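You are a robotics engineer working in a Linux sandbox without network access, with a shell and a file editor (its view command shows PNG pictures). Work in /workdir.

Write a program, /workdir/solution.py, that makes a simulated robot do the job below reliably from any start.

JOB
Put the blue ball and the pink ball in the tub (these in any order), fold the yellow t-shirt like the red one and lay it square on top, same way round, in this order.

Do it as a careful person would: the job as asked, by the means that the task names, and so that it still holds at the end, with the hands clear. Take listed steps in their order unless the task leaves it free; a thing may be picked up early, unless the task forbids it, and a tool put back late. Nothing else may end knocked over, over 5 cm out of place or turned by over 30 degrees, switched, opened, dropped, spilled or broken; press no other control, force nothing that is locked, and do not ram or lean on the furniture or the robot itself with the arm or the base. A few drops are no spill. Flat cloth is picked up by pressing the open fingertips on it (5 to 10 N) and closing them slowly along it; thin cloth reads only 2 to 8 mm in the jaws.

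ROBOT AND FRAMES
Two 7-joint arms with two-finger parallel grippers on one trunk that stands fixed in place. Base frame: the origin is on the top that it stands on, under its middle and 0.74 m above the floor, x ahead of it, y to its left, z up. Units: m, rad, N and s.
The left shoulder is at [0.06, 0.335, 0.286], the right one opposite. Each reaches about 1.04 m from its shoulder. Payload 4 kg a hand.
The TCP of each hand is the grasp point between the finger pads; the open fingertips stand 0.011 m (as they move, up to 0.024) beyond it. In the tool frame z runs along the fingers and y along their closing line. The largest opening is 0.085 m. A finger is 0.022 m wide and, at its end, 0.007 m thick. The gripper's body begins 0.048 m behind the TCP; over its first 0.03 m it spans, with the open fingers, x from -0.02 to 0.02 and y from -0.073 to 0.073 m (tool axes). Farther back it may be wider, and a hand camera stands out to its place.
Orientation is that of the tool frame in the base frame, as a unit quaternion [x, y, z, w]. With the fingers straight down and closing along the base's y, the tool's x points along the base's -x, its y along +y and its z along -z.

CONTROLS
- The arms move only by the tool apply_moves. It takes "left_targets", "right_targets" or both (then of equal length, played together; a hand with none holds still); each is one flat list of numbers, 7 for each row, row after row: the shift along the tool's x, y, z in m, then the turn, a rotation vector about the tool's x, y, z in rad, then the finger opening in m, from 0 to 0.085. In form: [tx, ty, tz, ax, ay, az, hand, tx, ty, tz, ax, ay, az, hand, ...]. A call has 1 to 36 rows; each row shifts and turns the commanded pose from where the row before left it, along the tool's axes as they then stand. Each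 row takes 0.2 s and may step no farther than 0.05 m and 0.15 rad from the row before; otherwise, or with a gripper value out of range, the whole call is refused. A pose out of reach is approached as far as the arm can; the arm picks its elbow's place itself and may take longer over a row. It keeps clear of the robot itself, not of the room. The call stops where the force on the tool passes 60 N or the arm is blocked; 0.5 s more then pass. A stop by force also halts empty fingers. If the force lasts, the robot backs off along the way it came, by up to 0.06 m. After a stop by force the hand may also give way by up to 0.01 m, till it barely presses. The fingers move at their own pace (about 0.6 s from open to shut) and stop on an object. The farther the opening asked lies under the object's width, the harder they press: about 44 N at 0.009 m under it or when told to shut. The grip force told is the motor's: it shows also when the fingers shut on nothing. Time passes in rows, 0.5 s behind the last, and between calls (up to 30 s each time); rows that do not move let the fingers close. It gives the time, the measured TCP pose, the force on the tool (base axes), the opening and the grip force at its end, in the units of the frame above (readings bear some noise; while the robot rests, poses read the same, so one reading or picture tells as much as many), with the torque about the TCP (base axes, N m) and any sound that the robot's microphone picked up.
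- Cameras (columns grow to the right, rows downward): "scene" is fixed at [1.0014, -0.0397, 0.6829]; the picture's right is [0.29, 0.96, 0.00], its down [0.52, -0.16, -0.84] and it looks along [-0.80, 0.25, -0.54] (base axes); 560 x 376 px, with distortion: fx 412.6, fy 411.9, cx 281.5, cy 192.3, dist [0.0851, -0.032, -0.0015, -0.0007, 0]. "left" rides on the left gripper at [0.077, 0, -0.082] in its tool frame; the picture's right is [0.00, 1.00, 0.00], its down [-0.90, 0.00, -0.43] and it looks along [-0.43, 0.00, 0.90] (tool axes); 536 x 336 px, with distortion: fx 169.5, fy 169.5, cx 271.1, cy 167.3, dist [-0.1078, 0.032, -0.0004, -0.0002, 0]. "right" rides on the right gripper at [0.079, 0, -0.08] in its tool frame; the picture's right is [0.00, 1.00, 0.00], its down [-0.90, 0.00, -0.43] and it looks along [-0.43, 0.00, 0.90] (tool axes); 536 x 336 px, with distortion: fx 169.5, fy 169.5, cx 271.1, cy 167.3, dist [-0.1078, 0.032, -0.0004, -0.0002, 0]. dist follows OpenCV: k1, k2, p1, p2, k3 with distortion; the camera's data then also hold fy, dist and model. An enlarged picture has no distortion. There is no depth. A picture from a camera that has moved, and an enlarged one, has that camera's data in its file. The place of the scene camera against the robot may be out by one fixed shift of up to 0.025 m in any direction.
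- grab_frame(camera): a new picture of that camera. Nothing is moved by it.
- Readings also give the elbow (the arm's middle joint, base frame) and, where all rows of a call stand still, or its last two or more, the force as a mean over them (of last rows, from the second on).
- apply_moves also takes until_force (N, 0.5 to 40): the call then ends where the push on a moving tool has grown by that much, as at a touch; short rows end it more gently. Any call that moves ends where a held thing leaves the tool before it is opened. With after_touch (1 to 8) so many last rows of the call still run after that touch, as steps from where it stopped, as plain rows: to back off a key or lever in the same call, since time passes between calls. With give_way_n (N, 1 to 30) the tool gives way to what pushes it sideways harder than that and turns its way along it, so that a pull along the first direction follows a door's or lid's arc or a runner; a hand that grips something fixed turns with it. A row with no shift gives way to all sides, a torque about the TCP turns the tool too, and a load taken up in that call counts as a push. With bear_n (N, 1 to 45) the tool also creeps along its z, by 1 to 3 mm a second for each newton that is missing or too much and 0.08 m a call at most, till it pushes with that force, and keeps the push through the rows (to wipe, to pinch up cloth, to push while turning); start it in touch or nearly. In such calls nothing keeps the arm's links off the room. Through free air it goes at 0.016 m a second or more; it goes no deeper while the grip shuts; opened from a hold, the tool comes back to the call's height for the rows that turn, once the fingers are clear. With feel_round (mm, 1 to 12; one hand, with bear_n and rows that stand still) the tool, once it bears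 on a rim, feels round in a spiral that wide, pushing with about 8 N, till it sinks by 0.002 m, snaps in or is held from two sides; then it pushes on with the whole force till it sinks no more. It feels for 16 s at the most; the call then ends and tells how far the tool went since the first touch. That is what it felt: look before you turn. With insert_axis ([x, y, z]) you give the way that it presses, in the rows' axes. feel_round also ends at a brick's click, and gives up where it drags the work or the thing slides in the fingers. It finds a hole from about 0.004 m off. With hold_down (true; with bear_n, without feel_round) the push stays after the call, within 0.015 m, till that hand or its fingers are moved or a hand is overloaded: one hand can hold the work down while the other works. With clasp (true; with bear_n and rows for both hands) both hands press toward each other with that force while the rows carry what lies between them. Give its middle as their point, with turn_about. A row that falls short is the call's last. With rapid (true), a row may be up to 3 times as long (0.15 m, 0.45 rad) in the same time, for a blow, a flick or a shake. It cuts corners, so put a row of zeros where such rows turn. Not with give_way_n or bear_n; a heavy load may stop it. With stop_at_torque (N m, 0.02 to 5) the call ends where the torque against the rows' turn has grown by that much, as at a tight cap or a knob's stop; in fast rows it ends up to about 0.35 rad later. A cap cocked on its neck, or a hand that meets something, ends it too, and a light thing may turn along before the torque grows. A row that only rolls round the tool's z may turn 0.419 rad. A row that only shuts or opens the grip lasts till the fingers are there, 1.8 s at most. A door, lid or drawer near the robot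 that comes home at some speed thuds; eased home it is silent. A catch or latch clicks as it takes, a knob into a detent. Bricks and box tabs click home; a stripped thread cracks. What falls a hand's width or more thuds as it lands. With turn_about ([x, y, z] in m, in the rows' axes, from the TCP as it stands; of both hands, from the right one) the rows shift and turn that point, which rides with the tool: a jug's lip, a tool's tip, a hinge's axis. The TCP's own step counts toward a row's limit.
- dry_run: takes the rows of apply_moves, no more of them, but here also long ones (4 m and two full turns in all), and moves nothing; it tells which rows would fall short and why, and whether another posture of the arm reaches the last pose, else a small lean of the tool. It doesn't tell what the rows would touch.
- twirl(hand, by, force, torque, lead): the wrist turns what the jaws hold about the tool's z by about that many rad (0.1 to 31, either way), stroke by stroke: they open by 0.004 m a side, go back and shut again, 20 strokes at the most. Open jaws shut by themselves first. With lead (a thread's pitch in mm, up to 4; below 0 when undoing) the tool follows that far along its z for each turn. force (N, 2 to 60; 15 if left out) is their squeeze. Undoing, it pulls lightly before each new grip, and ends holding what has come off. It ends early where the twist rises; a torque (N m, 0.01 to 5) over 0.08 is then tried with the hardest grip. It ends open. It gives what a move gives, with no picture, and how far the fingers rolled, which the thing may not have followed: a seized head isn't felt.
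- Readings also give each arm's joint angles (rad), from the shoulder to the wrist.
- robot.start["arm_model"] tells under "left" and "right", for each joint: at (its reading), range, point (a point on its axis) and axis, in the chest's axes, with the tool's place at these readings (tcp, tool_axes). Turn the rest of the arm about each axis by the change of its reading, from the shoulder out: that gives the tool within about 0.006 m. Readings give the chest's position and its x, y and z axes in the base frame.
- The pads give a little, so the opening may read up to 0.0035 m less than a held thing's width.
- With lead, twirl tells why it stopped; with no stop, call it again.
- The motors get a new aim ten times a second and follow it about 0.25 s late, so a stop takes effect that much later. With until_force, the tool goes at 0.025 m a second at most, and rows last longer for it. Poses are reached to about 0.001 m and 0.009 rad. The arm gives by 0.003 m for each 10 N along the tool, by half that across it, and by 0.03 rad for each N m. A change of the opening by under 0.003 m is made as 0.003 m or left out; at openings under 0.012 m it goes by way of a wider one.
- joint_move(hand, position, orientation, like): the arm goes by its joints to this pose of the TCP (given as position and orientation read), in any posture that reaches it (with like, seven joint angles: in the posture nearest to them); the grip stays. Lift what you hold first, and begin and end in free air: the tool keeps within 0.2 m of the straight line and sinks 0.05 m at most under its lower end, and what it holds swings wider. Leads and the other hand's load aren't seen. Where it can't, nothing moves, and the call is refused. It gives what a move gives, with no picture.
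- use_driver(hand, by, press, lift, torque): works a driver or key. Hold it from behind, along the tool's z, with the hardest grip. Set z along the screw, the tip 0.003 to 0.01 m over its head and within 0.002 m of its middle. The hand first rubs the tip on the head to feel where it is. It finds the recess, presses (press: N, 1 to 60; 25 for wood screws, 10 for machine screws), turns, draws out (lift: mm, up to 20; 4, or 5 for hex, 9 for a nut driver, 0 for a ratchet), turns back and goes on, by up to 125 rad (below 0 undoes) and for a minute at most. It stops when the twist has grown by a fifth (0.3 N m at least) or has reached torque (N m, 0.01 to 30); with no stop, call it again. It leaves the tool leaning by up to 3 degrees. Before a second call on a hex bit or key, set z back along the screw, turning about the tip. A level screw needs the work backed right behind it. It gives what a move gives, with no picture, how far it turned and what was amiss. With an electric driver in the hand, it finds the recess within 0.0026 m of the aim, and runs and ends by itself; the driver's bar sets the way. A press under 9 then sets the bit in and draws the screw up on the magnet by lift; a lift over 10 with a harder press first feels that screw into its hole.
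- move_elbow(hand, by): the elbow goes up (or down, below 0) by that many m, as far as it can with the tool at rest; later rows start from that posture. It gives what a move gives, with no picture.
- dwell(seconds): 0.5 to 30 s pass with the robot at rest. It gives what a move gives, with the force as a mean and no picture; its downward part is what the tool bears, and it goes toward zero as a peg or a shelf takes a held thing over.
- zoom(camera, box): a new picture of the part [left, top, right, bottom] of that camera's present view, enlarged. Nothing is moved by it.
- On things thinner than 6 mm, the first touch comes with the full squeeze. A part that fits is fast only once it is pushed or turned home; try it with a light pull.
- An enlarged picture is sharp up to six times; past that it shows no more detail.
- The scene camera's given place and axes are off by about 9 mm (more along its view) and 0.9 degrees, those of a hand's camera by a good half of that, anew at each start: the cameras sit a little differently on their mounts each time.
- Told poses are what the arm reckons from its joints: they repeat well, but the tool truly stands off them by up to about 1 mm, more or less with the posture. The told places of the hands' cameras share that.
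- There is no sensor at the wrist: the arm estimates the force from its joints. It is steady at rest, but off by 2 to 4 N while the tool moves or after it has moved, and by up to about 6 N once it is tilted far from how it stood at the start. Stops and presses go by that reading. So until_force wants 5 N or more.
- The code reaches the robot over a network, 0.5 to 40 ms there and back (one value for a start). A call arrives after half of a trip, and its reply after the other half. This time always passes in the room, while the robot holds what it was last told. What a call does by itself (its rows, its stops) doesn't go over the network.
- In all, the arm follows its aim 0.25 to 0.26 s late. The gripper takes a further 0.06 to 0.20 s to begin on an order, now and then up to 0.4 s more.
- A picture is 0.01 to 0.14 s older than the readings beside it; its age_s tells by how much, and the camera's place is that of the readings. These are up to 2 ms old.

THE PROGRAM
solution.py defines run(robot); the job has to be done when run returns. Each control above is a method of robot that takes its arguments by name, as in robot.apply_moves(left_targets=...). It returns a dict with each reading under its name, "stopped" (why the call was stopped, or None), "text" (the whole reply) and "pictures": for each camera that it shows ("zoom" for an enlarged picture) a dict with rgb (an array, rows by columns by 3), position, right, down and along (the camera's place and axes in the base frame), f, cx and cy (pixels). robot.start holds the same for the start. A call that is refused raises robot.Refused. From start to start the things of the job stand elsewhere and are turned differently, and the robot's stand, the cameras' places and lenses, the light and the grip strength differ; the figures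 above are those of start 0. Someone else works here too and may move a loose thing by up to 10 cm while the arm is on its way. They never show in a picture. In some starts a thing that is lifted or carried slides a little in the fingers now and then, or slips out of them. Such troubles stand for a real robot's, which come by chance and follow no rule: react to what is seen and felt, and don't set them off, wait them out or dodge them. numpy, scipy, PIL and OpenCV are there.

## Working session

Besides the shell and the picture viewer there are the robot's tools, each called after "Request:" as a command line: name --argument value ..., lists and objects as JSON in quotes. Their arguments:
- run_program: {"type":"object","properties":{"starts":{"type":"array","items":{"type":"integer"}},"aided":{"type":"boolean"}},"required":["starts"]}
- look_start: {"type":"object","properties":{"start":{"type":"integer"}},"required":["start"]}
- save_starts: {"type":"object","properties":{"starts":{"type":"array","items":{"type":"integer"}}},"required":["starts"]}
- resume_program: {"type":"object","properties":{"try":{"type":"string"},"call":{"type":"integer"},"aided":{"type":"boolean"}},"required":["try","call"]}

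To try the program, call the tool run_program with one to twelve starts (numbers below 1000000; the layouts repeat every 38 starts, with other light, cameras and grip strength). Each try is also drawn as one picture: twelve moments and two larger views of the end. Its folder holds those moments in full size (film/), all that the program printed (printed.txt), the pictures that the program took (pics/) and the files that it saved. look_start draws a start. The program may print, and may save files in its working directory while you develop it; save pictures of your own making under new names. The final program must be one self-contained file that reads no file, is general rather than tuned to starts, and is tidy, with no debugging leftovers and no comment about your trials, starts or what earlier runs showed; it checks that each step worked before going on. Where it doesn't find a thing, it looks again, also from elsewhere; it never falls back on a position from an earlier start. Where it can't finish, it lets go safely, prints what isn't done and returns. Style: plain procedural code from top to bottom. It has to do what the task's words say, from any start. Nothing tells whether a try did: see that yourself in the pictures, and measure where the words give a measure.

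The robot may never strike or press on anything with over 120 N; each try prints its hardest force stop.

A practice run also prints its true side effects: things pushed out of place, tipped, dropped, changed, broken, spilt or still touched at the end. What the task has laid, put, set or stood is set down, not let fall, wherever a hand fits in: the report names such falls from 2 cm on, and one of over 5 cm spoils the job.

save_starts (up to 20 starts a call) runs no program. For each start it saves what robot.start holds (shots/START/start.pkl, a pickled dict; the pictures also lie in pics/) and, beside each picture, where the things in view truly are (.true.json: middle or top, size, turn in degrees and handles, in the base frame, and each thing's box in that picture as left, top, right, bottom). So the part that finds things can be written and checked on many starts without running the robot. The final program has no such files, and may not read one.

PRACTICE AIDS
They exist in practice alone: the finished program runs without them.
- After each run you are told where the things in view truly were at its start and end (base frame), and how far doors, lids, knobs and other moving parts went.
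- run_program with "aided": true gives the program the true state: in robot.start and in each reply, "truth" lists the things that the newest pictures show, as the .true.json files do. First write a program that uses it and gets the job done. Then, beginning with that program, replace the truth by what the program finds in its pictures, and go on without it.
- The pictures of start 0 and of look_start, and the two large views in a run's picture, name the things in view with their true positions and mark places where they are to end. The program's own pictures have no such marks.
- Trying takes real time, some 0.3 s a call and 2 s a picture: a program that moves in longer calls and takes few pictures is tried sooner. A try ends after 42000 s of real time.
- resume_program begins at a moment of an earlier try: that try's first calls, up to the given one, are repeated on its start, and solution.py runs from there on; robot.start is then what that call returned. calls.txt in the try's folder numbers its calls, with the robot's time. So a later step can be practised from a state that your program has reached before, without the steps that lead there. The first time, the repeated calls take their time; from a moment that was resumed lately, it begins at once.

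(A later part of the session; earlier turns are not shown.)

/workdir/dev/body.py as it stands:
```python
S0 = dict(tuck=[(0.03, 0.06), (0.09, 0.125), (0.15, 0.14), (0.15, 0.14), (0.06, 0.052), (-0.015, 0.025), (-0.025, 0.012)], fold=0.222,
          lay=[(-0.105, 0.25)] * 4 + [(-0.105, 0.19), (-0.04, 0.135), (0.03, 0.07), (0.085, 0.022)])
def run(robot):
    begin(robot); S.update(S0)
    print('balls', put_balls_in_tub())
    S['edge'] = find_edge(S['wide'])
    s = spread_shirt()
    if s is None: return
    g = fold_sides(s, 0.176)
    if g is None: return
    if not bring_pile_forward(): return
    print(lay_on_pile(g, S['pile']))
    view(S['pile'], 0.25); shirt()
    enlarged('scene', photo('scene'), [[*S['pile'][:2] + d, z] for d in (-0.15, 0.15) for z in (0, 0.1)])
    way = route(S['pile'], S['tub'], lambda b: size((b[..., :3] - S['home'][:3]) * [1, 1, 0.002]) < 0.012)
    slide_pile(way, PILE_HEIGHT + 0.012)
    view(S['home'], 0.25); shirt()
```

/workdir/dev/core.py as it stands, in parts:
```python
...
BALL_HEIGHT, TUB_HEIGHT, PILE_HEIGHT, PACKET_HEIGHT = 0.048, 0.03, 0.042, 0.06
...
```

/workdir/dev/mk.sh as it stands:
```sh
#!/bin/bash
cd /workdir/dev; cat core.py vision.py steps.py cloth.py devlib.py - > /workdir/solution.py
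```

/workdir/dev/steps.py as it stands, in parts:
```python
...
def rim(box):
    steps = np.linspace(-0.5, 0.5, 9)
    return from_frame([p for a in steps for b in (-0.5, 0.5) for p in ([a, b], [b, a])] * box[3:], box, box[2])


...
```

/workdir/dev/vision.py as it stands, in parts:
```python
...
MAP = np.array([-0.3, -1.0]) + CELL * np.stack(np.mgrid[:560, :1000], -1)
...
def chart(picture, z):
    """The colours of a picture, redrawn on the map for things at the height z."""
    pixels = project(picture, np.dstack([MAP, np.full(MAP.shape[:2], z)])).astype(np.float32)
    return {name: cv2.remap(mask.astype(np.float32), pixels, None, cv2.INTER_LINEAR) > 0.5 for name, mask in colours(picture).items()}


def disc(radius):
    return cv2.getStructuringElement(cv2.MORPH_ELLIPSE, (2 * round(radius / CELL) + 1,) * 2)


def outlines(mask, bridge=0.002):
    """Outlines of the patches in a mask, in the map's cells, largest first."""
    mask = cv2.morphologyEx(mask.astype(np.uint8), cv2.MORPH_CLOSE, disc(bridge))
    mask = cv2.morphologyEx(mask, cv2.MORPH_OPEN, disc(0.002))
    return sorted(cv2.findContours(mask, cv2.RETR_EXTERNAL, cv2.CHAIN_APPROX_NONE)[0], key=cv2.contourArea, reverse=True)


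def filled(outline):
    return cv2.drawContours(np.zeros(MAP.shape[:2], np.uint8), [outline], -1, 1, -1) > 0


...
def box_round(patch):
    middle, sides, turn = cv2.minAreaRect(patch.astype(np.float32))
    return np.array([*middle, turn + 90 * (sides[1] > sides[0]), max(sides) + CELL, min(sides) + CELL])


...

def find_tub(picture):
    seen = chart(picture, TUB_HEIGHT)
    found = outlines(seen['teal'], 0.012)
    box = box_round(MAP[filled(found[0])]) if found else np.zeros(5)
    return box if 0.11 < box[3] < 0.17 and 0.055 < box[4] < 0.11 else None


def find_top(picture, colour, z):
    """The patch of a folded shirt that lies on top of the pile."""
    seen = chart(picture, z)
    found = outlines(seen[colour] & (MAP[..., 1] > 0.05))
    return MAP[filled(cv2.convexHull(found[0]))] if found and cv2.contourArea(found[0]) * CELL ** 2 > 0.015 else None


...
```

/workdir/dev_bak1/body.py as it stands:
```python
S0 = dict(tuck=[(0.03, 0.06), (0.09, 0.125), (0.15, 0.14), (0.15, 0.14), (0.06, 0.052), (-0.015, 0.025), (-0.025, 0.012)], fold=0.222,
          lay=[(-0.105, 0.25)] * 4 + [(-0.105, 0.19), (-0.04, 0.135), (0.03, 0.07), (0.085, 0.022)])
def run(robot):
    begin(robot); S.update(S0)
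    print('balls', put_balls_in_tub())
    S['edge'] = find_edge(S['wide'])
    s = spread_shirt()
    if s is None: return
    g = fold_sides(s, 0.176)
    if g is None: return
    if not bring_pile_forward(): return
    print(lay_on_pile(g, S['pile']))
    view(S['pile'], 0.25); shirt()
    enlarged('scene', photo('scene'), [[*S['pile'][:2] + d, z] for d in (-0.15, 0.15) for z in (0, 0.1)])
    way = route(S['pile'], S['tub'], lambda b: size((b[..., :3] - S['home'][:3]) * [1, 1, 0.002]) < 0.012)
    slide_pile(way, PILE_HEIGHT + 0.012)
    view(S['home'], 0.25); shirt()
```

```bash
cd /workdir/dev; cat steps.py
```

```text
# ---------------------------------------------------------------- looking

SWEEP = np.array([[0.24, 0.55], [0.28, -0.05], [0.33, -0.6], [0.3, 0.25], [0.2, 0.8], [0.25, -0.3]])


def hand_for(place):
    return 'left' if place[1] > 0.2 else 'right'


def view(place, reach, turn=0, hand=None):
    """An enlarged picture of the table round a place, from a hand held above it."""
    place, hand = np.array(place[:2]), hand or hand_for(place)
    yaw = turn + (20 if place[1] > 0.4 else 0)
    spots = np.array([viewpoint([place[0] + ahead, place[1], 0.48], [*(place - 0.155 * unit(yaw)), 0], yaw) for ahead in (0, 0.03, 0.06, 0.1)])
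    spot = spots[np.maximum(arm(hand, spots)[1].max(1), 0.005).argmin()]
    spot[6] = OPEN
    ways = {side: [raised(side), aside(side), pose()] for side in HANDS if size(S[side][:2] - place) < 0.42 and not holds_cloth(side)}
    move(**{**ways, hand: [raised(hand), spot, spot]})
    S['wide'] = photo(hand)
    return enlarged(hand, S['wide'], np.c_[from_frame(reach * np.array([[0.7, 1], [0.7, -1], [-0.7, 1], [-0.7, -1]]), place, yaw), np.zeros(4)])


def find(finder, near, reach=0.36):
    """Look for a thing near a place, then from the sides, then all over the table."""
    for place, turn in [(near, 0), (near, 40), (near, -40)] + [(place, 0) for place in SWEEP]:
        found = finder(view(place, reach, turn))
        if found is not None:
            return found
        reach = 0.42
    return None


# ---------------------------------------------------------------- balls

def box_gap(boxes, points):
    """How far boxes are from the nearest of some points; below 0 where one is inside."""
    gap, (c, s) = np.inf, unit(boxes[..., 2])
    for point in points:
        x, y = np.moveaxis(point - boxes[..., :2], -1, 0)
        along, across = abs(x * c + y * s) - boxes[..., 3] / 2, abs(y * c - x * s) - boxes[..., 4] / 2
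        gap = np.minimum(gap, np.hypot(np.maximum(along, 0), np.maximum(across, 0)) + np.minimum(np.maximum(along, across), 0))
    return gap


def rim(box):
    steps = np.linspace(-0.5, 0.5, 9)
    return from_frame([p for a in steps for b in (-0.5, 0.5) for p in ([a, b], [b, a])] * box[3:], box, box[2])


def grasp_pose(hand, place, z, yaws, near=()):
    """The easiest pose at a place that has one of these yaws and keeps the open fingers off the points near it."""
    yaw, tilt = (grid.ravel() for grid in np.meshgrid(nearest(np.array(yaws), outward(hand, place)), np.arange(-20, 41, 5.0)))
    q = np.c_[np.tile([*place[:2], z], (len(yaw), 1)), yaw, (tilt * unit(yaw)).T, 0 * yaw]
    room = box_gap(np.c_[q[:, :2], yaw + 90, np.tile([0.11, 0.025], (len(yaw), 1))], near)
    cost = ((arm(hand, q)[1] * 400) ** 2).sum(1) + (tilt / 20) ** 2 + ((yaw - S[hand][3]) / 120) ** 2 + (np.maximum(0.025 - room, 0) * 150) ** 2
    return q[cost.argmin()]


def backed(q, distance, grip=np.nan):
    return np.r_[q[:3] - distance * axes(q)[:, 2], q[3:6], grip]


def holds_ball(hand):
    return S['reply'][hand + '_grip_width'] > BALL_HEIGHT - 0.007


def take_ball(hand, colour, ball, near):
    for _ in range(3):
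        q = grasp_pose(hand, ball, 0.013, np.arange(0, 360, 15.0), near)
        move(**{hand: [raised(hand), backed(q, 0.13, OPEN), backed(q, 0.08), backed(q, 0.08)]})
        seen = find_ball(photo(hand), colour)
        log('BALL', colour, ball, seen) #DEV
        if seen is None or size(seen - ball) > 0.15:
            return False
        ball, shift = seen, size(seen - ball)
        if shift < 0.02:
            q[:2] = ball
            if move(**{hand: [backed(q, 0.06), backed(q, 0)]}, until_force=15):
                move(**{hand: [pose(lean=q[4:6], grip=BALL_HEIGHT - 0.011), pose(lean=q[4:6]), backed(q, 0.1)]})
            return holds_ball(hand)
    return False


def set_ball_in_tub(hand, tub, other):
    """Lower the held ball into the end of the tub that is farther from the other ball."""
    for _ in range(3):
        end = max((from_frame([a, 0], tub, tub[2]) for a in (-0.033, 0.033)), key=lambda p: size(p - other))
        q = grasp_pose(hand, end, TUB_HEIGHT - 0.001, [tub[2], tub[2] + 180])
        above = backed(q, 0.13) - np.r_[0.04 * unit(q[3]), np.zeros(5)]
        move(**{hand: [raised(hand), above, above]})
        seen = find_tub(photo(hand))
        log('TUB', tub, seen) #DEV
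        if not holds_ball(hand):
            return
        if seen is None:
            continue
        tub, shift = seen, seen[:2] - tub[:2]
        if size(shift) < 0.02:
            q[:2] += shift
            move(**{hand: backed(q, 0.045)})
            move(**{hand: backed(q, 0)}, until_force=8)
            move(**{hand: [pose(lean=q[4:6], grip=0.065), pose(lean=q[4:6]), backed(q, 0.1)]})
            return
    put_down(hand)


def put_down(hand):
    move(**{hand: [pose(S['taken from'], 0.12), pose(z=0.05)]})
    move(**{hand: pose(z=0.013)}, until_force=8)
    move(**{hand: [pose(grip=OPEN), pose(), raised(hand)]})


def in_tub(ball, tub):
    return box_gap(tub, [ball]) < -0.01


def tub_and_balls(picture):
    things = find_tub(picture), {colour: find_ball(picture, colour) for colour in ('blue', 'pink')}, find_pile(picture)
    return None if things[0] is None or any(ball is None for ball in things[1].values()) else things


def put_balls_in_tub():
    near = SWEEP[0]
    for _ in range(8):
        found = find(tub_and_balls, near, 0.42)
        if found is None:
            return False
        tub, balls, pile = found
        S['tub'], hand = tub, hand_for(tub)
        left_over = sorted((colour for colour in balls if not in_tub(balls[colour], tub)), key=lambda colour: -size(balls[colour] - tub[:2]))
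        if not left_over:
            return True
        S['taken from'] = balls.pop(left_over[0])
        other, = balls.values()
        things = np.concatenate([rim(box[:5]) for box in (tub, np.r_[other, 0, 0.045, 0.045], pile) if box is not None])
        if take_ball(hand, left_over[0], S['taken from'], things):
            set_ball_in_tub(hand, tub, other)
    return False


# ---------------------------------------------------------------- moving the pile and the tub
# Only the left hand reaches the pile where it stands. So it is slid round the left arm's foot to a station, and pushed back at the end.

def station():
    return np.array([np.clip(S['edge'] - 0.06, 0.265, 0.29), 0.25])


def slide_pile(marks):
    """Press the open fingertips on the pile and take it through some poses, cutting the corners a little."""
    way, options = stretched(marks, np.ceil(size(np.diff(marks, axis=0)[:, :2]) / 0.02 + 0.01)), []
    way[1:-1] = gaussian_filter1d(way, 1.5, axis=0, mode='nearest')[1:-1]
    for turn in range(0, 81, 20):
        places, yaws = [from_frame(0.045 * unit(turn), box, box[2]) for box in way], way[:, 2] + turn
        options += [np.c_[places, PILE_HEIGHT - 0.005 + 0 * yaws, yaws, (tilt * unit(yaws)).T, OPEN + 0 * yaws] for tilt in range(-25, 11, 5)]
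    q = min(options, key=lambda q: (arm('left', q)[1].max() * 400) ** 2 + (size(q[0, 4:6]) / 20) ** 2)
    log('SLIDE', np.round(way[[0, -1]], 3).tolist(), round(q[0, 3] - way[0, 2]), np.round(q[0, 4:6]), arm('left', q)[1].max().round(3)) #DEV
    if move(left=[raised('left'), backed(q[0], 0.09, OPEN), backed(q[0], 0.03), q[0]], step=[0.045, 0.045, 0.03, 0.015]):
        move(left=list(q), step=0.025, rows=[6] + [1] * (len(q) - 1), bear_n=12)
    move(left=backed(S['left'], 0.08), step=0.03)


def turn_pile(pile, to):
    """Turn the pile on the spot, with a fingertip low against each of its ends, near opposite corners."""
    ways, count = {}, int(abs(to - pile[2]) / 10) + 2
    turns = np.r_[pile[2], np.linspace(pile[2], to, count), to]
    for hand, side in zip(HANDS, (1, -1)):
        reaches = 0.124 + np.r_[0.03, np.zeros(count), 0.018]
        places = [from_frame([side * reach, side * 0.06 * np.sign(to - pile[2])], pile, turn) for reach, turn in zip(reaches, turns)]
        way = [pose(place, 0.012, turn, -24 * unit(turn / 2 if hand == 'left' else -90), 0) for place, turn in zip(places, turns)]
        ways[hand] = [raised(hand), backed(way[0], 0.13), *way, backed(way[-1], 0.13)]
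    return move(**ways, step=[0.045, 0.045, 0.035] + [0.015] * (count + 1) + [0.045])


def push_pile(hand, pile, face, half, shift):
    """Push the pile along by a shift, with the open fingertips low on the side that looks away from a heading."""
    way, yaw = unit(np.clip(nearest(heading(shift), face), face - 22, face + 22)), nearest(face, outward(hand, pile), 180)
    start, shift = pile[:2] - way * (half + 0.006) / (way @ unit(face)), (shift @ way) * way
    places = np.r_[[start - 0.035 * unit(face)], np.linspace(start, start + shift, 6), [start + shift - 0.02 * unit(face)]]
    options = [np.array([pose(place, 0.003, yaw, tilt * unit(face), OPEN) for place in places]) for tilt in range(28, 57, 7)]
    q = min(options, key=lambda q: max(arm(hand, q)[1][:, :2].max(), 0.003))
    other = HANDS[hand == 'left']
    ways = {other: [raised(other), aside(other) + np.r_[0, 0.2 * (other == 'left'), 0.1, np.zeros(4)], pose(), pose()],
            hand: [raised(hand), pose(q[0, :2] - 0.03 * unit(face), 0.16, yaw, grip=OPEN), backed(q[0], 0.05), q[0]]}
    if move(**ways, step=[0.045, 0.045, 0.045, 0.02]):
        move(**{hand: list(q[1:])}, step=0.018)
    move(**{hand: [backed(S[hand], 0.05), pose(z=0.17)]})


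def push_tub(tub, shift):
    """Push the tub along its length with two fingertips, as nearly by a shift as that goes."""
    face = nearest(tub[2], heading(shift), 180)
    way = unit(np.clip(heading(shift), face - 10, face + 10))
    start = tub[:2] - (tub[3] / 2 + 0.006) * unit(face)
    end = start + (shift @ way) * way
    above = pose(start - 0.022 * unit(face), 0.12, nearest(face, outward('left', tub), 180), grip=0.035)
    if move(left=[raised('left'), above, pose(z=0.06)]) and move(left=pose(z=0.012), until_force=10):
        move(left=[pose(start), pose(end), pose(end - 0.015 * unit(face))], step=0.015)
    move(left=raised('left'))


def see_pile(near):
    S['pile'] = find(find_pile, near, 0.3)
    log('PILE', None if S['pile'] is None else np.round(S['pile'], 3).tolist()); pile_truth() #DEV
    return S['pile']


def move_tub(near, place):
    """Push the tub until it is level with a place."""
    for _ in range(4):
        tub = find(find_tub, near, 0.3)
        log('TUB', None if tub is None else np.round(tub, 3).tolist()) #DEV
        if tub is None or size(tub[:2] - place) < 0.025 or abs(tub[1] - place[1]) < 0.015:
            return tub is not None
        push_tub(tub, place - tub[:2])
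        near = place
    return False


def bring_pile():
    """Clear the way, slide the pile to its station and turn its collar to the right."""
    near = SWEEP[0]
    for _ in range(6):
        pile, near = see_pile(near), station()
        if pile is None:
            break
        if 'home' not in S:
            S['home'] = np.r_[pile[0], max(pile[1], min(pile[1] + 0.02, 0.535)), np.clip(5, pile[2] - 14, pile[2] + 14)]
            S['tub aside'] = np.array([S['tub'][0], max(S['tub'][1], S['home'][1] + 0.22)])
        if pile[1] > 0.35:
            if not move_tub(S['tub aside'] - [0, 0.08], S['tub aside']):
                break
            slide_pile([pile[:3], [near[0], min(pile[1] + 0.02, S['home'][1]), S['home'][2]], [*near, S['home'][2]]])
        elif size(pile[:2] - near) > 0.035:
            slide_pile([pile[:3], [*near, pile[2]]])
        elif abs(pile[2] - 90) > 8:
            turn_pile(pile, 90)
        else:
            return True
    return False


def put_pile_back():
    """Turn the pile back and push it home, first past the arm's foot and then in beside it. Then push the tub back too."""
    home, near = S['home'], station()
    corner = np.array([near[0], min(home[1], 0.63)])
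    for _ in range(8):
        pile = see_pile(near)
        if pile is None:
            break
        shift, near = home[:2] - pile[:2], pile[:2]
        if abs(pile[2] - home[2]) > 12 and pile[1] < 0.35:
            turn_pile(pile, home[2])
        elif pile[1] < corner[1] - 0.03 and pile[0] > 0.22:
            near = corner
            push_pile('right', pile, pile[2] + 90, 0.095, near - pile[:2])
        elif shift[0] < -0.02:
            near = home
            push_pile('left', pile, pile[2] + 180, 0.115, shift)
        else:
            return move_tub(S['tub aside'], S['tub'][:2]) and size(shift) < 0.04
    return False
```

```bash
cd /workdir/dev; cat cloth.py; cat devlib.py; cat /tmp/body.py
```

```text
# ---------------------------------------------------------------- spreading the shirt

def middle():
    """The middle of the free part of the table."""
    return np.array([min(S['edge'] - 0.125, 0.28), -0.02])


def see_shirt():
    hand = 'left' if holds_cloth('right') else 'right'
    place = np.array([S['edge'] / 2 + 0.03, 0.03 if hand == 'left' else 0])
    for turn, shift in ((0, 0), (25, 0.12), (-25, -0.15)):
        found = find_shirt(view(place + [0, shift], 0.39, turn, hand))
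        shirt() #DEV
        if found is not None:
            return found
    return None


def on_table(place):
    return np.array([min(place[0], S['edge'] - 0.022), place[1]])


def let_go(hands=HANDS):
    """Lower what the hands hold on to the table, open them and lift them off."""
    empty = [hand for hand in hands if S[hand][6] == 0 and not holds_cloth(hand)]
    if empty:
        move(**{hand: [raised(hand), aside(hand)] for hand in empty})
    hands = [hand for hand in hands if holds_cloth(hand)]
    if any(S[hand][2] > 0.1 for hand in hands):
        shift = middle() - np.mean([S[hand][:2] for hand in hands], 0)
        move(**{hand: pose(S[hand][:2] + shift, 0.06) for hand in hands})
    if hands:
        move(**{hand: [pose([min(S[hand][0], S['edge'] + 0.01)], 0.008), pose(grip=0.04), pose(), pose(z=0.11)] for hand in hands}, step=[0.03, 1, 1, 0.04])


def corner_spot(shirt, hand, cost, depth):
    """Where and which way to pinch the best corner that a hand can reach."""
    flaw, inward = corners(shirt['outline'])
    spots = shirt['outline'] + depth * inward
    cost = np.minimum(flaw, 6) + cost + 100 * np.isinf(flaw) + 200 * np.maximum(spots[:, 0] - S['edge'] + 0.025, 0)
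    for _ in range(8):
        i = cost.argmin()
        if pinch_poses({hand: (on_table(spots[i]), nearest(heading(inward[i]), outward(hand, spots[i]), 180))})[1] < 12:
            break
        cost[size(spots - spots[i]) < 0.04] += 100
    return on_table(spots[i]), heading(inward[i])


def draw_out(shirt):
    """Lift the shirt by one corner till it hangs free, and lay it down drawn out long. The right hand keeps hold."""
    place, inward = corner_spot(shirt, 'right', 0, 0.013)
    start, end = np.array([0.21, 0.12]), np.array([min(S['edge'] - 0.03, 0.42), -0.32])
    twist = nearest(heading(end - start) + 70 - inward, 0)
    if not pinch({'right': (place, nearest(inward, 45 - twist / 2, 180))}, 0.03):
        return False
    yaw = np.clip(S['right'][3] + twist, -75, 145)
    way = [pose(z=0.25), pose(start, 0.53, yaw), pose(), pose(start + 0.25 * (end - start), 0.36), pose(start + 0.8 * (end - start), 0.12), pose(end, 0.07)]
    return move(right=way, rows=[1, 1, 4, 1, 1, 1]) and holds_cloth('right')


def pair_heading():
    return nearest(heading(S['left'][:2] - S['right'][:2]), 90)


def carry(way, span, **options):
    """Move both hands, a span apart, through waypoints (their middle, their height, the heading from right to left)."""
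    start, ways = pair_heading(), {hand: [] for hand in HANDS}
    marks = np.array([[*(S['left'][:3] + S['right'][:3]) / 2, start]] + [[*place, z, turn] for place, z, turn in way])
    parts = np.maximum(np.ceil(abs(np.diff(marks[:, 3])) / 20), 1)
    for x, y, z, turn in np.transpose([np.interp(np.arange(1, parts.sum() + 1), np.r_[0, np.cumsum(parts)], column) for column in marks.T]):
        for hand, side in zip(HANDS, (1, -1)):
            place = [x, y] + side * span / 2 * unit(turn)
            ways[hand].append(pose(place, z, np.clip(S[hand][3] + turn - start, *outward(hand, place) + np.array([-135, 135]))))
    return move(**ways, **options) and all(holds_cloth(hand) for hand in HANDS)


def share_out(places, yaw, final):
    """Give two places to the hands, with the closing line along yaw + 90, for a carry that ends at a final heading."""
    choices = []
    for left, right in (places, places[::-1]):
        start = nearest(heading(left - right), 90)
        spots = {hand: (place, nearest(yaw, (outward(hand, place) + outward(hand, middle()) - final(start) + start) / 2, 180))
                 for hand, place in zip(HANDS, (left, right))}
        choices.append((pinch_poses(spots)[1] + ((start - 90) / 60) ** 2 + (abs(start - final(start)) > 135), spots))
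    return min(choices, key=lambda choice: choice[0])[1]


def shake_out(shirt, cost):
    """Give the left hand a corner too, hang the shirt between the hands and lay it down towards the robot."""
    place, inward = corner_spot(shirt, 'left', cost, 0.016)
    done = pinch({'left': (place, nearest(inward, outward('left', place), 180))}, 0.035)
    if done:
        span = np.clip(size(S['left'][:3] - S['right'][:3]), 0.22, 0.39)
        front, here = min(S['edge'], 0.47) - 0.045, (S['left'][:2] + S['right'][:2]) / 2
        way = [([front, 0], 0.44, 90)] * 2 + [([front - 0.02, 0], 0.33, 90), ([front - 0.14, 0], 0.22, 90), ([max(front - 0.29, 0.15), 0], 0.05, 90)]
        done = carry([(here, 0.16, pair_heading())] + way, span + 0.04, step=0.04)
    S['ends'] = [S[hand][:2] for hand in HANDS]
    let_go(['left'] if done else HANDS)


def lay_from_hem(hem, turn_over):
    """Hang the shirt from the corners of its hem and draw it flat along the table, collar to the right."""
    across, up = (hem[0] - hem[1]) / size(hem[0] - hem[1]), heading(hem[0] - hem[1]) + 90
    places = [on_table(corner - side * 0.02 * across + (0.01 if turn_over else 0.02) * unit(up)) for corner, side in zip(hem, (1, -1))]

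    def final(start):
        return 180 * ((nearest(up - start, 0) > 0) != turn_over)

    if not pinch(share_out(places, up + 90, final), 0.03 if turn_over else 0.04):
        return False
    start, turn, x = pair_heading(), final(pair_heading()), middle()[0]
    span, here = max(size(places[0] - places[1]), 0.272), np.mean(places, 0)
    hang = np.array([x + 0.01, -0.18])
    way = [(here + 0.06 * unit(up), 0.14, start), ((here + hang) / 2 + 0.04 * unit(up), 0.36, (2 * start + turn) / 3)] + [(hang, 0.46, turn)] * 4
    return (carry(way, span) and carry([([x + 0.01, -0.15], 0.4, turn), ([x + 0.005, 0.04], 0.16, turn), ([x, 0.15], 0.05, turn),
                                        ([x, 0.21], 0.02, turn)], span, step=0.035))


def extents(along, across, stations):
    """Where a patch begins and ends along one direction, at stations across it."""
    return np.transpose([[cut.min(initial=0), cut.max(initial=0)] for cut in (along[abs(across - at) < 0.004] for at in stations)])


def gauge(shirt, first=-0.11):
    """Measure a shirt that lies front up, collar to the right. Its print marks the middle, and its near side the way to the hem."""
    if shirt is None or area(shirt['print']) < 0.003:
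        return None
    way = 90
    for _ in range(3):
        g = {'frame': (shirt['print'].mean(0), way), 'across': np.linspace(-0.09, 0.09, 13)}
        u, v = in_frame(shirt['patch'], *g['frame']).T
        g['top'], g['hem'] = extents(u, v, g['across'])
        g['along'] = np.linspace(first, np.median(g['hem']) - 0.03, 12)
        g['far'], g['near'] = extents(v, u, g['along'])
        way += np.clip(np.degrees(np.median((g['near'][4:] - g['near'][:-4]) / (g['along'][4] - g['along'][0] + 1e-9))), -15, 15)
    log('GAUGE', np.round(g['frame'][0], 3), round(g['frame'][1]), 'print', round(area(shirt['print']), 4), *(f"{k} {' '.join(map(str, abs(np.round(g[k][::2] * 1000).astype(int))))} |" for k in ('hem', 'top', 'near', 'far'))) #DEV
    return g


def lies_flat(shirt):
    """Whether the shirt lies open and front up, with its collar to the right."""
    g = gauge(shirt, 0.0)
    if g is None:
        return False
    overhang = from_frame(np.c_[g['along'], g['far']], *g['frame'])[:, 0] > S['edge'] - 0.012
    return (abs(g['frame'][1] - 90) < 15 and g['frame'][0][0] < S['edge'] - 0.09 and (g['hem'] > 0.18).all() and (g['top'] < -0.125).all()
            and (g['near'] > 0.13).all() and (overhang | (g['far'] < -0.13)).all())


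def spread_shirt():
    """Work the shirt flat, front up, from whatever state it is in."""
    stage, hem_lays = 0, 0
    for _ in range(S.get('tries', 24)):
        shirt = see_shirt()
        if shirt is None:
            break
        if not holds_cloth('right') and lies_flat(shirt):
            return shirt
        hem, outline = find_hem(shirt, 90 if hem_lays else 0), shirt['outline']
        if hem is not None and hem_lays < 3:
            let_go()
            lay_from_hem(hem, hem_lays > 0 and area(shirt['print']) < 0.0003)
            stage, hem_lays = 0, hem_lays + 1
            let_go()
        elif stage == 0 or not holds_cloth('right'):
            let_go()
            stage, hem_lays = 1, 0
            draw_out(shirt)
        elif stage == 1:
            stage = 2
            shake_out(shirt, -100 * size(outline - S['right'][:2]))
        else:
            stage = 0
            shake_out(shirt, -100 * abs(in_frame(outline, S['ends'][0], heading(S['ends'][1] - S['ends'][0]))[:, 1]))
    let_go()
    return None


# ---------------------------------------------------------------- folding

def release(way):
    """Open both hands a little and stroke the pinched cloth flat as they leave."""
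    return move(**{hand: [pose(grip=0.025), pose(), pose(S[hand][:2] + 0.035 * way, S[hand][2] + 0.002), pose(z=S[hand][2] + 0.09)] for hand in HANDS},
                step=[1, 1, 0.02, 0.045])


def tuck(g, at_hem, at_shoulder, side):
    """Lift one side along its fold line, and set it down so that the flap and the sleeve trail in underneath."""
    way = g['frame'][1]
    places = {'left': from_frame([np.interp(at_hem, g['across'], g['hem']) - 0.02, at_hem], *g['frame']),
              'right': from_frame([np.interp(at_shoulder, g['across'], g['top']) + 0.03, at_shoulder], *g['frame'])}
    if not pinch({hand: (place, nearest(way, outward(hand, place), 180)) for hand, place in places.items()}):
        return False
    inward = unit(way - 90 * side)
    ways = {hand: [pose(places[hand] + apart * unit(way) + a * inward, z) for a, z in S['tuck']] for hand, apart in zip(HANDS, (0.004, -0.004))}
    return move(**ways, step=0.03, rows=[1, 1, 1, 2, 1, 1, 1]) and all(holds_cloth(hand) for hand in HANDS) and release(-inward)


def fold_sides(shirt, width):
    """Tuck both sides under. Gives the measures of the strip, if it came out straight and of the right width."""
    g, line = gauge(shirt, 0.0), width / 2 - 0.007
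    if not tuck(g, np.median(g['near'][-3:]) - 0.16 + line, line, 1) or (g := gauge(see_shirt())) is None:
        return None
    if not tuck(g, np.median(g['near'][-4:]) - width + 0.008, (np.median(g['near'][:4]) - width + 0.008 - line) / 2, -1):
        return None
    return gauge(see_shirt())


def pinch_strip(g, at, spread):
    """Pinch the strip near both its sides; the left hand takes the side to which the spread leads. Gives the place between the hands."""
    centre = np.interp(at, g['along'], (g['near'] + g['far']) / 2)
    spots = {hand: (from_frame([at, centre + side * spread], *g['frame']), g['frame'][1] - 90) for hand, side in zip(HANDS, (1, -1))}
    return from_frame([at, centre], *g['frame']) if pinch(spots, 0.04, 0.002) else None


def make_room(g):
    """Draw the strip away by its shoulders, to make room for the pile at its hem."""
    here = pinch_strip(g, np.interp([-0.06, 0.06], g['across'], g['top']).mean() + 0.03, 0.06)
    end = station() - [0, 0.54]
    return here is not None and carry([(here - [0, 0.03], 0.04, 180), (end + [0, 0.03], 0.04, 180), (end, 0.014, 180)], 0.124, step=0.03) and release(unit(-90))


def fold_onto_pile(g, pile):
    """Draw the middle of the strip over the pile. The pile stops the hem, so the lower half turns over like a page, and the upper half follows."""
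    here = pinch_strip(g, g['top'].min() + S['fold'], -0.062)
    if here is None:
        return False
    start, along = pair_heading(), unit(pile[2])
    turn = nearest(pile[2] + 90, start, 180)
    first = in_frame(here, pile, pile[2])[0] + 0.01
    way = [(pile[:2] + a * along, z, turn) for a, z in [(max(first, -0.33), 0.02)] + S['page']]
    return carry(way, 0.128, step=0.03) and release(along)

import time, pickle, os
def log(*a):
    with open('log.txt', 'a') as f: print(*a, file=f)

def note(part):
    r = S['reply']; n = len(next(iter(part.values())))
    full = {h: part.get(h, np.tile(S[h], (n, 1))) for h in HANDS}
    st = strain(full)
    log(f"[t={r['time']:.1f} n={n-1} real {time.time()-S.get('t0', time.time()):.0f}s strain {st.max():.3f}@{np.unravel_index(st.argmax(), st.shape)[1]}]", r['stopped'] or '')
    S['t0'] = time.time()
    for h, P in part.items():
        m = measured(h, P[-1, 3])
        log(f"     {h[0].upper()} {np.round(P[-1,:3],3).tolist()} yaw {P[-1,3]:.0f} lean {np.round(P[-1,4:6]).tolist()} err {np.round((m-P[-1,:6])[:3]*1000).tolist()} w={r[h+'_grip_width']} F={r[h+'_wrist_force']} q7={np.degrees(r[h+'_joint angles'][6])*(1 if h=='right' else -1):.0f} elb {np.round(r[h+'_elbow']-arm(h,P[-1:])[0][0,8],2).tolist()}")
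    extra = [l for l in r['text'].split('\n') if not l.startswith(('time', 'left_', 'right_', 'chest', 'left joints', 'right joints'))]
    if extra: log('   ', extra)

def variant(n, tag):
    for k in range(999):
        try:
            os.makedirs(f'/workdir/dev/lock/{tag}_{k}'); print('VARIANT', k % n); log('VARIANT', k % n); return k % n
        except FileExistsError: pass

def truth(name, r=None):
    return [t for t in (r or S['robot'].start)['truth'] if t['name'] == name and 'centre' in t][0]

def shirt(r=None):
    try: t = truth('yellow t-shirt', r or S['seen'])
    except (IndexError, KeyError): log('SHIRT not seen'); return
    log('SHIRT', t['centre'], t['own_corners'], 'neck', t['neck'], 'open', t['lies_open'], 'top', t['top_z'])
    return t

def overview(c, r=0.27, h='right', z=0.45, yaw=None):
    c = np.array([c[0], c[1], 0.0]); s = 1 if h == 'right' else -1
    move(**{h: viewpoint(c + [0, -0.05 * s, z], c, 90 * s if yaw is None else yaw)})
    p = photo(h); shirt()
    return enlarged(h, p, [c + [r, r, 0], c - [r, r, 0]])

def pair(c, z, ang, d):
    """left and right poses of a two-hand hold; ang is the heading from right to left"""
    return np.r_[np.array(c) + unit(ang) * d / 2, z], np.r_[np.array(c) - unit(ang) * d / 2, z]


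def top(c, h='right', z=0.0, r=(0.2, 0.3), yaw=0):
    move(**{h: [pose(z=max(S[h][2], z + 0.1)), viewpoint([c[0] + 0.05, c[1], 0.42], [c[0] - 0.06, c[1], z], yaw)]})
    p = photo(h); shirt()
    return enlarged(h, p, [[c[0] + r[0], c[1] + r[1], z], [c[0] - r[0], c[1] - r[1], z]])


def pile_truth():
    for t in S['seen'].get('truth', []):
        if t['name'] == 'folded red t-shirt': S['red'] = t; log('RED', t['centre'], t['yaw'])

def report():
    pile_truth(); t = shirt()
    if t and 'red' in S:
        r = S['red']; o = np.array(r['centre'][:2]); a = r['yaw'] - 90
        f = lambda p: np.round(np.r_[in_frame(np.array(p[:2]), o, a), p[2]] * 1000).astype(int).tolist()
        log('REL box', [f(c)[:2] for c in t['corners']], 'top', t['top_z'])
        log('REL centre', f(t['centre']), 'corners', [f(c) for c in t['own_corners']], 'neck', f(t['neck']))
S0 = dict(fold=0.222, page=[(-0.29, 0.06), (-0.22, 0.08), (-0.14, 0.09), (-0.075, 0.125), (-0.03, 0.168), (0.005, 0.19), (0.05, 0.155), (0.075, 0.11), (0.088, 0.062)])
def side(c):
    enlarged('scene', photo('scene'), [[c[0] + d, c[1] + e, z] for d in (-0.12, 0.12) for e in (-0.15, 0.15) for z in (0, 0.1)])
def run(robot):
    begin(robot); S.update(S0)
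    S['edge'] = 0.47
    S['home'], S['tub'], S['tub aside'] = np.array([0.131, 0.547, 5]), np.array([0.379, 0.585, 82]), np.array([0.379, 0.767])
    print(move_tub(S['tub'], S['tub aside']))
    print(put_pile_back())
    view(S['pile'], 0.24); report(); side(S['pile'])
```

```bash
cd /workdir; ls runs/038_start25 runs/038_start25/pics runs/037_start25 | head -50; cat /tmp/t.py; cat dev/rep.py dev/seq.py dev/pack.py; nproc; ls shots | wc -l; ls shots/25 shots/25/pics
```

```text
runs/037_start25:
calls.txt
film.png
log.txt
printed.txt
solution.py

runs/038_start25:
calls.txt
film.png
log.txt
printed.txt
solution.py
import sys,time; sys.path.insert(0,'/workdir/dev')
from fake import *
from top import loadpic, montage
ims=[]
for f in ['038_start25/pics/158_zoom.png','038_start25/pics/166_zoom.png','038_start25/pics/169_zoom.png','038_start25/pics/177_zoom.png']:
    p=loadpic('/workdir/runs/'+f); c=colours(p); im=p['rgb'][...,::-1].copy()
    t=find_tub(p); print(f,t)
    u=project(p,[[0.39,0.58 if '158' in f else 0.76,0.03]])[0].astype(int); r=130 if '169' not in f else 90
    o=im.copy(); o[c['teal']]=(255,255,255); o[c['blue']]=(255,0,0); o[c['pink']]=(255,0,255)
    for a in (im,o): ims.append(cv2.resize(a[max(u[1]-r,0):u[1]+r,u[0]-r:u[0]+r],(300,300)))
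    print(im.shape)
montage(ims,'/workdir/view/a.png',4,1)
"""rep.py RUNPREFIX [from] [res]: shirt looks and the last zooms in one picture, and the measures"""
import sys,glob,re,os; sys.path.insert(0,'/workdir/dev')
from states import *
a=sys.argv[1:]+[None]*4; box=(0.03,0.5,-0.33,0.25); r=float(a[2] or 0.0015); ims=[]; L=[]; rows=[]
for d in sorted(glob.glob('/workdir/runs/%s*'%a[0])):
    t=open(d+'/log.txt').read(); print(d); print('\n'.join(l[:170] for l in t.split('\n') if re.match(r'HEM|GAUGE|   (hem|top|near|far|SHORT)|REL|RED|PILE|VARIANT|PACK', l) or 'stopped in' in l and l[0]=='['))
    lk=looks(d); H=int((box[1]-box[0])/r)
    for f in lk[int(a[1] or 0):]:
        ims.append(grid(topview(loadpic(f),*box,r,0.006),*box,r)); L.append(d.split('start')[1]+' '+os.path.basename(f)[:3])
    rest=[f for f in sorted(glob.glob(d+'/pics/*zoom.png')) if lk and f>lk[-1] or not lk][-3:]
    for f in rest:
        im=cv2.imread(f); w=int((box[3]-box[2])/r); s=H/im.shape[0]; im=cv2.resize(im,None,fx=s,fy=s); x=max(0,(im.shape[1]-w)//2); ims.append(im[:H,x:x+w]); L.append(os.path.basename(f)[:3])
montage(ims,'/workdir/view/a.png',int(a[3] or 4),1,L)
"""seq.py RUN [from]: all zooms of a run in one picture"""
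import sys,glob,re,os; sys.path.insert(0,'/workdir/dev')
from states import *
a=sys.argv[1:]+[None]*3; ims=[]; L=[]
for d in sorted(glob.glob('/workdir/runs/%s*'%a[0])):
    t=open(d+'/log.txt').read(); print(d); print('\n'.join(l[:170] for l in t.split('\n') if re.match(r'HEM|GAUGE|   (hem|top|near|far|SHORT)|REL|RED|PILE|VARIANT|PACK', l) or 'stopped in' in l and l[0]=='['))
    for f in sorted(glob.glob(d+'/pics/*zoom.png'))[int(a[1] or 0):]:
        im=cv2.imread(f); s=min(340/im.shape[0],480/im.shape[1]); im=cv2.resize(im,None,fx=s,fy=s,interpolation=cv2.INTER_AREA)
        o=np.zeros((340,480,3),np.uint8); o[:im.shape[0],:im.shape[1]]=im[:340,:480]; ims.append(o); L.append(os.path.basename(f)[:3])
montage(ims,'/workdir/view/a.png',int(a[2] or 3),1,L)
"""top views of the last pile looks in the true frame of the red shirt, and a look from the scene camera"""
import sys,glob,re,os; sys.path.insert(0,'/workdir/dev')
from top import *
def packview(f, c, yaw, z, r=0.0008, R=0.16):
    pic=loadpic(f); a=np.arange(-R,R,r); U,V=np.meshgrid(a,a,indexing='ij'); e1=unit(yaw-90); e2=unit(yaw)
    P=np.dstack([c[0]+U*e1[0]+V*e2[0], c[1]+U*e1[1]+V*e2[1], np.full_like(U,z)])
    uv=project(pic,P).astype(np.float32); im=cv2.remap(pic['rgb'],uv[...,0],uv[...,1],cv2.INTER_LINEAR)[...,::-1].copy()
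    y=(im[...,0]<0.47*im[...,1])&(im[...,1]>0.6*im[...,2])&(im[...,2]>60); y=cv2.morphologyEx(y.astype(np.uint8),cv2.MORPH_OPEN,np.ones((3,3)))>0
    if y.any(): print('  seen extents along',np.round([U[y].min(),U[y].max()],3),'across',np.round([V[y].min(),V[y].max()],3))
    px=lambda u,v:(int((v+R)/r),int((u+R)/r))
    cv2.rectangle(im,px(-0.1145,-0.0945),px(0.1145,0.0945),(255,0,0),1)
    cv2.rectangle(im,px(-0.1395,-0.1195),px(0.1395,0.1195),(0,0,255),1)
    return im
if __name__=='__main__':
    ims=[]; L=[]
    for d in sorted(sum((glob.glob('/workdir/runs/%s*'%p) for p in sys.argv[1].split(',')),[])):
        t=open(d+'/log.txt').read(); R=re.findall(r'RED (\[.*?\]) ([-\d.]+)\nSHIRT.*\n(REL.*\nREL.*)',t)
        zs=sorted(glob.glob(d+'/pics/*zoom.png')); hand=lambda f: json.load(open(f[:-4]+'.json'))['position'][0]<0.8
        for f,(c,y,rel) in zip([f for f in zs if hand(f)][-len(R):],R):
            print(d[14:],c,y,rel.replace('\n',' ')); ims.append(packview(f,eval(c),float(y),0.058)); L.append(d[14:])
        if zs and not hand(zs[-1]):
            im=cv2.imread(zs[-1]); s=400/min(im.shape[:2]); im=cv2.resize(im,None,fx=s,fy=s); y,x=(np.array(im.shape[:2])-400)//2; ims.append(im[y:y+400,x:x+400]); L.append('')
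    montage(ims,'/workdir/view/a.png',int((sys.argv+[4])[2]),1,L)
2
38
shots/25:
pics
start.pkl

shots/25/pics:
000_left.json
000_left.png
000_left.true.json
000_right.json
000_right.png
000_right.true.json
000_scene.json
000_scene.png
000_scene.true.jsonls: cannot access 'runs/038_start25/pics': No such file or directory
```

```bash
cd /workdir; cat runs/038_start25/log.txt | cut -c1-220 | tail -60; cat dev/fake.py; cat /tmp/r.py
```

```text
[t=278.3 n=7 real -0s strain 0.000@0] 
     L [0.319, 0.563, 0.366] yaw 20 lean [7.0, 3.0] err [-0.0, 0.0, 1.0] w=0.0851 F=[-0.6, -2.5, 0.1] q7=-22 elb [-0.01, 0.01, -0.0]
TUB [0.378, 0.582, 81.87, 0.134, 0.074]
[t=282.0 n=15 real 4s strain 0.000@0] 
     L [0.365, 0.489, 0.06] yaw 82 lean [4.0, 1.0] err [-1.0, 0.0, 0.0] w=0.0353 F=[-0.7, -1.3, 0.3] q7=15 elb [0.05, -0.09, -0.01]
[t=284.6 n=2 real 2s strain 0.000@8] 
     L [0.365, 0.489, 0.012] yaw 82 lean [2.0, 1.0] err [-0.0, 1.0, -0.0] w=0.0353 F=[-1.2, -1.9, 0.3] q7=7 elb [0.04, -0.08, -0.01]
[t=288.4 n=16 real 5s strain 0.000@0] 
     L [0.367, 0.68, 0.012] yaw 82 lean [1.0, 0.0] err [-1.0, 0.0, 1.0] w=0.0353 F=[0.1, -0.8, -0.2] q7=-1 elb [0.09, -0.08, -0.02]
[t=289.5 n=3 real 1s strain 0.000@0] 
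     L [0.367, 0.68, 0.12] yaw 82 lean [1.0, 0.0] err [-1.0, 0.0, 2.0] w=0.0353 F=[0.3, -1.7, -1.5] q7=6 elb [0.09, -0.07, -0.02]
[t=292.9 n=14 real 3s strain 0.000@0] 
     L [0.319, 0.745, 0.366] yaw 20 lean [7.0, 3.0] err [-1.0, -1.0, 2.0] w=0.0851 F=[-0.4, -2.1, -1.4] q7=-51 elb [0.04, -0.02, -0.01]
[t=295.6 n=10 real 3s strain 0.000@0] 
     L [0.347, 0.712, 0.366] yaw 60 lean [4.0, 7.0] err [-0.0, -2.0, 2.0] w=0.0851 F=[0.1, -1.0, -0.6] q7=-4 elb [0.05, -0.04, -0.01]
TUB [0.403, 0.735, 40.236, 0.11, 0.061]
[t=298.1 n=9 real 3s strain 0.000@0] 
     L [0.34, 0.682, 0.06] yaw 40 lean [2.0, 4.0] err [-1.0, -0.0, 1.0] w=0.0347 F=[0.3, -1.7, -0.3] q7=-35 elb [0.06, -0.05, -0.01]
[t=300.6 n=2 real 2s strain 0.000@0] 
     L [0.34, 0.682, 0.012] yaw 40 lean [2.0, 4.0] err [-0.0, -0.0, 1.0] w=0.0347 F=[0.3, -1.9, 1.6] q7=-38 elb [0.06, -0.05, -0.01]
[t=301.9 n=4 real 1s strain 0.000@0] 
     L [0.351, 0.693, 0.013] yaw 41 lean [2.0, 3.0] err [-0.0, -0.0, -0.0] w=0.0347 F=[0.2, -1.5, -0.5] q7=-37 elb [0.06, -0.05, -0.01]
[t=303.1 n=3 real 1s strain 0.000@0] 
     L [0.351, 0.693, 0.12] yaw 41 lean [2.0, 3.0] err [1.0, -0.0, 1.0] w=0.0347 F=[0.0, -0.6, -0.7] q7=-31 elb [0.06, -0.05, -0.01]
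[t=305.2 n=8 real 2s strain 0.000@0] 
     L [0.319, 0.745, 0.366] yaw 20 lean [7.0, 3.0] err [1.0, 0.0, 0.0] w=0.0851 F=[0.9, -2.0, -0.6] q7=-51 elb [0.04, -0.02, -0.01]
TUB [0.398, 0.772, 84.805, 0.134, 0.074]
[t=308.7 n=12 real 4s strain 0.000@9] 
     L [0.234, 0.291, 0.366] yaw 2 lean [7.0, 0.0] err [1.0, 0.0, 0.0] w=0.0851 F=[0.9, -1.1, -0.7] q7=1 elb [-0.01, -0.09, -0.0]
   ELBOW left 0.1 0.15 -> [0.1  0.15] 0.9 s
[t=310.4 n=2 real 1s strain 0.000@9] 
     L [0.227, 0.25, 0.366] yaw 0 lean [8.0, 0.0] err [0.0, 1.0, 1.0] w=0.0851 F=[0.8, -1.0, -0.1] q7=7 elb [-0.05, -0.13, -0.01]
"""a perfect kinematic robot with the least-norm arm, printing the planner's log"""
import sys, pickle, os, numpy as np, re
sys.path.insert(0, '/workdir'); sys.path.insert(0, '/workdir/dev')
import solution as m
from solution import *
class Fake:
    class Refused(Exception): pass
    def __init__(s, k=25):
        s.start = pickle.load(open(f'/workdir/shots/{k}/start.pkl', 'rb')); s.r = dict(s.start); s.r['text'] = 'time'; s.r['stopped'] = None
    def apply_moves(s, **kw):
        s.r = dict(s.r)
        for h in HANDS:
            if h + '_targets' not in kw: continue
            rows = np.reshape(kw[h + '_targets'], (-1, 7)); p = np.array(s.r[h + '_position']); R = Rot.from_quat(s.r[h + '_orientation'])
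            assert len(rows) <= 36
            for w in rows:
                assert size(w[:3]) <= 0.05 and size(w[3:6]) <= 0.15, w
                p = p + R.apply(w[:3]); R = R * Rot.from_rotvec(w[3:6])
            s.r[h + '_position'] = p; s.r[h + '_orientation'] = R.as_quat(); s.r[h + '_grip_width'] = max(rows[-1, 6], 0.004)
        s.r['time'] += 0.2 * len(rows) + 0.5
        return s.r
    def grab_frame(s, camera): return s.start
    def zoom(s, camera, box): return {'pictures': {'zoom': s.start['pictures'][camera]}}
LOG = []
def setup(edge=0.47):
    LOG.clear(); m.log = lambda *a: LOG.append(' '.join(map(str, a)))
    m.rows_with_elbow_up = lambda h, p: len(p) - 1
    S.clear(); begin(Fake()); S['edge'] = edge
    move(left=aside('left'), right=aside('right')); LOG.clear()
def show():
    print(re.sub(r'\n     ', ' ', re.sub(r' err .*| real \d+s', '', '\n'.join(LOG)))); LOG.clear()
def worst():
    w = [(float(a), int(b)) for a, b in re.findall(r'strain ([\d.]+)@(\d+)', '\n'.join(LOG))]; LOG.clear(); return w
import sys,time; sys.path.insert(0,'/workdir/dev')
from fake import *
E={k:0.47 for k in range(38)}
for k in (0,23,24,26,27,30,37): E[k]=0.415
for k in (5,7,21): E[k]=0.37
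for k in (2,10): E[k]=0.32
T=pickle.load(open('/workdir/dev/T.pkl','rb'))
def W(tag):
    w=max(worst()); return f'{tag}{w}' if w[0]>0.004 else ''
for k in [int(a) for a in sys.argv[1:]] or range(38):
    if k==19: continue
    t=T[k]; r=t['folded red t-shirt']; pile=np.array([*r['centre'][:2],r['yaw']-90,.21,.175]); tub=np.array([*t['tub']['centre'][:2],t['tub']['yaw'],.135,.074])
    setup(E[k]); out=[]; st=station()
    home=np.r_[pile[0], max(pile[1], min(pile[1] + 0.02, 0.535)), np.clip(5, pile[2] - 14, pile[2] + 14)]; ta=np.array([tub[0],max(tub[1],home[1]+0.22)])
    view(SWEEP[0],.3); view(ta-[0,0.08],.3); out.append(W('view'))
    if ta[1]-tub[1]>0.015: push_tub(tub,ta-tub[:2]); view(ta,.3); out.append(W('tub'))
    slide_pile([pile[:3],[st[0],min(pile[1]+0.02,home[1]),home[2]],[*st,home[2]]]); out.append([l for l in LOG if l.startswith('SLIDE')][0].split(']] ')[1]); view(st,.3); out.append(W('slide'))
    turn_pile(np.r_[st,home[2]],90); view(st,.3); out.append(W('turn'))
    turn_pile(np.r_[st,90],home[2]); view(st,.3); out.append(W('back'))
    via=np.array([st[0],min(home[1],0.63)]); push_pile('right',np.r_[st,home[2]],home[2]+90,0.095,via-st); view(via,.3); out.append(W('side'))
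    push_pile('left',np.r_[via,home[2]],home[2]+180,0.115,home[:2]-via)
    if len(sys.argv)>1: print('\n'.join(LOG))
    view(home,.3); out.append(W('end'))
    view(ta,.3)
    if ta[1]-tub[1]>0.015: push_tub(np.r_[ta,tub[2:]],tub[:2]-ta); view(tub,.3); out.append(W('tub2'))
    print(k,E[k],np.round(home,2),np.round(ta,2),*out,flush=True)
```

```bash
cd /workdir/dev; python - <<'E'
s=open('vision.py').read()
a=s.index('def find_tub'); b=s.index('def find_top')
s=s[:a]+'''def find_tub(picture):
    """The box round the tub's rim. Balls in it may hide parts of the rim."""
    teal = cv2.morphologyEx(chart(picture, TUB_HEIGHT)['teal'].astype(np.uint8), cv2.MORPH_OPEN, np.ones((2, 2), np.uint8), anchor=(0, 0), iterations=0) > 0
    parts = sorted((teal & filled(outline) for outline in outlines(cv2.dilate(teal.astype(np.uint8), disc(0.012)))[:5]), key=np.sum)
    box = box_round(MAP[parts[-1]]) if parts else np.zeros(5)
    return box if 0.12 < box[3] < 0.16 and 0.062 < box[4] < 0.1 else None


'''+s[b:]
s=s.replace("teal = cv2.morphologyEx(chart(picture, TUB_HEIGHT)['teal'].astype(np.uint8), cv2.MORPH_OPEN, np.ones((2, 2), np.uint8), anchor=(0, 0), iterations=0) > 0","teal = chart(picture, TUB_HEIGHT)['teal']")
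open('vision.py','w').write(s)
E
./mk.sh < /tmp/body.py; cat top.py states.py; ls ../pics | head; ls ../runs/*/pics -d; cat ../runs/037_start25/calls.txt | tail -8 | cut -c1-150
```

```text
import sys, json, glob; sys.path.insert(0,'/workdir/dev')
from core import *
from montage import *
def loadpic(f):
    j = json.load(open(f[:-4] + '.json')); j = {k: (np.array(v) if isinstance(v, list) else v) for k, v in j.items()}
    j['rgb'] = cv2.imread(f)[..., ::-1].copy(); return j
def topview(pic, x0,x1,y0,y1,res,z=0):
    xs=np.arange(x0,x1,res); ys=np.arange(y0,y1,res)
    X,Y=np.meshgrid(xs,ys,indexing='ij')
    uv=project(pic,np.stack([X,Y,np.full_like(X,z)],-1)).astype(np.float32)
    return cv2.remap(pic['rgb'],uv[...,0],uv[...,1],cv2.INTER_LINEAR)[...,::-1].copy()
def grid(im,x0,x1,y0,y1,res,d=0.1):
    o=im.copy()
    for x in np.arange(np.ceil(x0/d-1e-6)*d,x1,d):
        r=int(round((x-x0)/res)); cv2.line(o,(0,r),(im.shape[1],r),(255,0,0) if abs(x)>1e-6 else (0,0,255),1)
    for y in np.arange(np.ceil(y0/d-1e-6)*d,y1,d):
        r=int(round((y-y0)/res)); cv2.line(o,(r,0),(r,im.shape[0]),(255,0,0) if abs(y)>1e-6 else (0,0,255),1)
    return cv2.addWeighted(o,0.35,im,0.65,0)
if __name__ == '__main__':
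    # top.py RUN pattern from z x0 x1 y0 y1
    a = sys.argv[1:] + [None] * 9
    d = sorted(glob.glob('/workdir/runs/*'))[-1] if a[0] == '-' else glob.glob('/workdir/runs/%s*' % a[0])[0]
    fs = [f for f in sorted(glob.glob(d + '/pics/*%s*.png' % a[1])) if int(f.split('/')[-1][:3]) >= int(a[2] or 0)]
    box = [float(v) for v in a[4:8]] if a[4] else [0.0, 0.55, -0.3, 0.3]
    montage([grid(topview(loadpic(f), *box, 0.001, float(a[3] or 0.003)), *box, 0.001) for f in fs], '/workdir/view/a.png', 3, 1, [f.split('/')[-1] for f in fs])
"""states.py RUNPREFIX [from] [to] [cols] [res]: top views of the shirt looks (hand camera zooms of the table's middle), with true corners"""
import sys,glob,re,os; sys.path.insert(0,'/workdir/dev')
from top import *
def looks(d):
    fs=sorted(glob.glob(d+'/pics/*zoom.png')); out=[]
    for f in fs:
        j=json.load(open(f[:-4]+'.json'))
        if abs(j['position'][1])<0.19 and j['position'][2]<0.6: out.append(f)
    return out
if __name__=='__main__':
    a=sys.argv[1:]+[None]*5; ims=[];L=[]; box=(0.0,0.52,-0.36,0.3); r=float(a[4] or 0.0016)
    for d in sorted(glob.glob('/workdir/runs/%s*'%a[0])):
        t=open(d+'/log.txt').read() if os.path.exists(d+'/log.txt') else ''; C=[eval(m) for m in re.findall(r'SHIRT \[.*?\] (\[\[.*?\]\])',t)]; fs=looks(d); C=C+[None]*(len(fs)-len(C))
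        for f,c4 in list(zip(fs,C))[int(a[1] or 0):int(a[2] or 99)]:
            im=grid(topview(loadpic(f),*box,r,0.006),*box,r)
            for n,c in zip('12BA',c4 or []): cv2.putText(im,n,(int((c[1]-box[2])/r)-5,int((c[0]-box[0])/r)+5),0,0.5,(0,0,255),2)
            ims.append(im); L.append(d.split('start')[1]+' '+os.path.basename(f)[:3]+' '+''.join(re.findall(r'VARIANT (\d)',t)))
    montage(ims,'/workdir/view/a.png',int(a[3] or 4),1,L)
168 369.4 s apply_moves
169 369.4 s grab_frame
170 369.4 s zoom
171 370.8 s apply_moves
172 370.8 s grab_frame
173 370.8 s zoom
174 370.8 s grab_frame
175 370.8 s zoomls: cannot access '../runs/*/pics': No such file or directory
```

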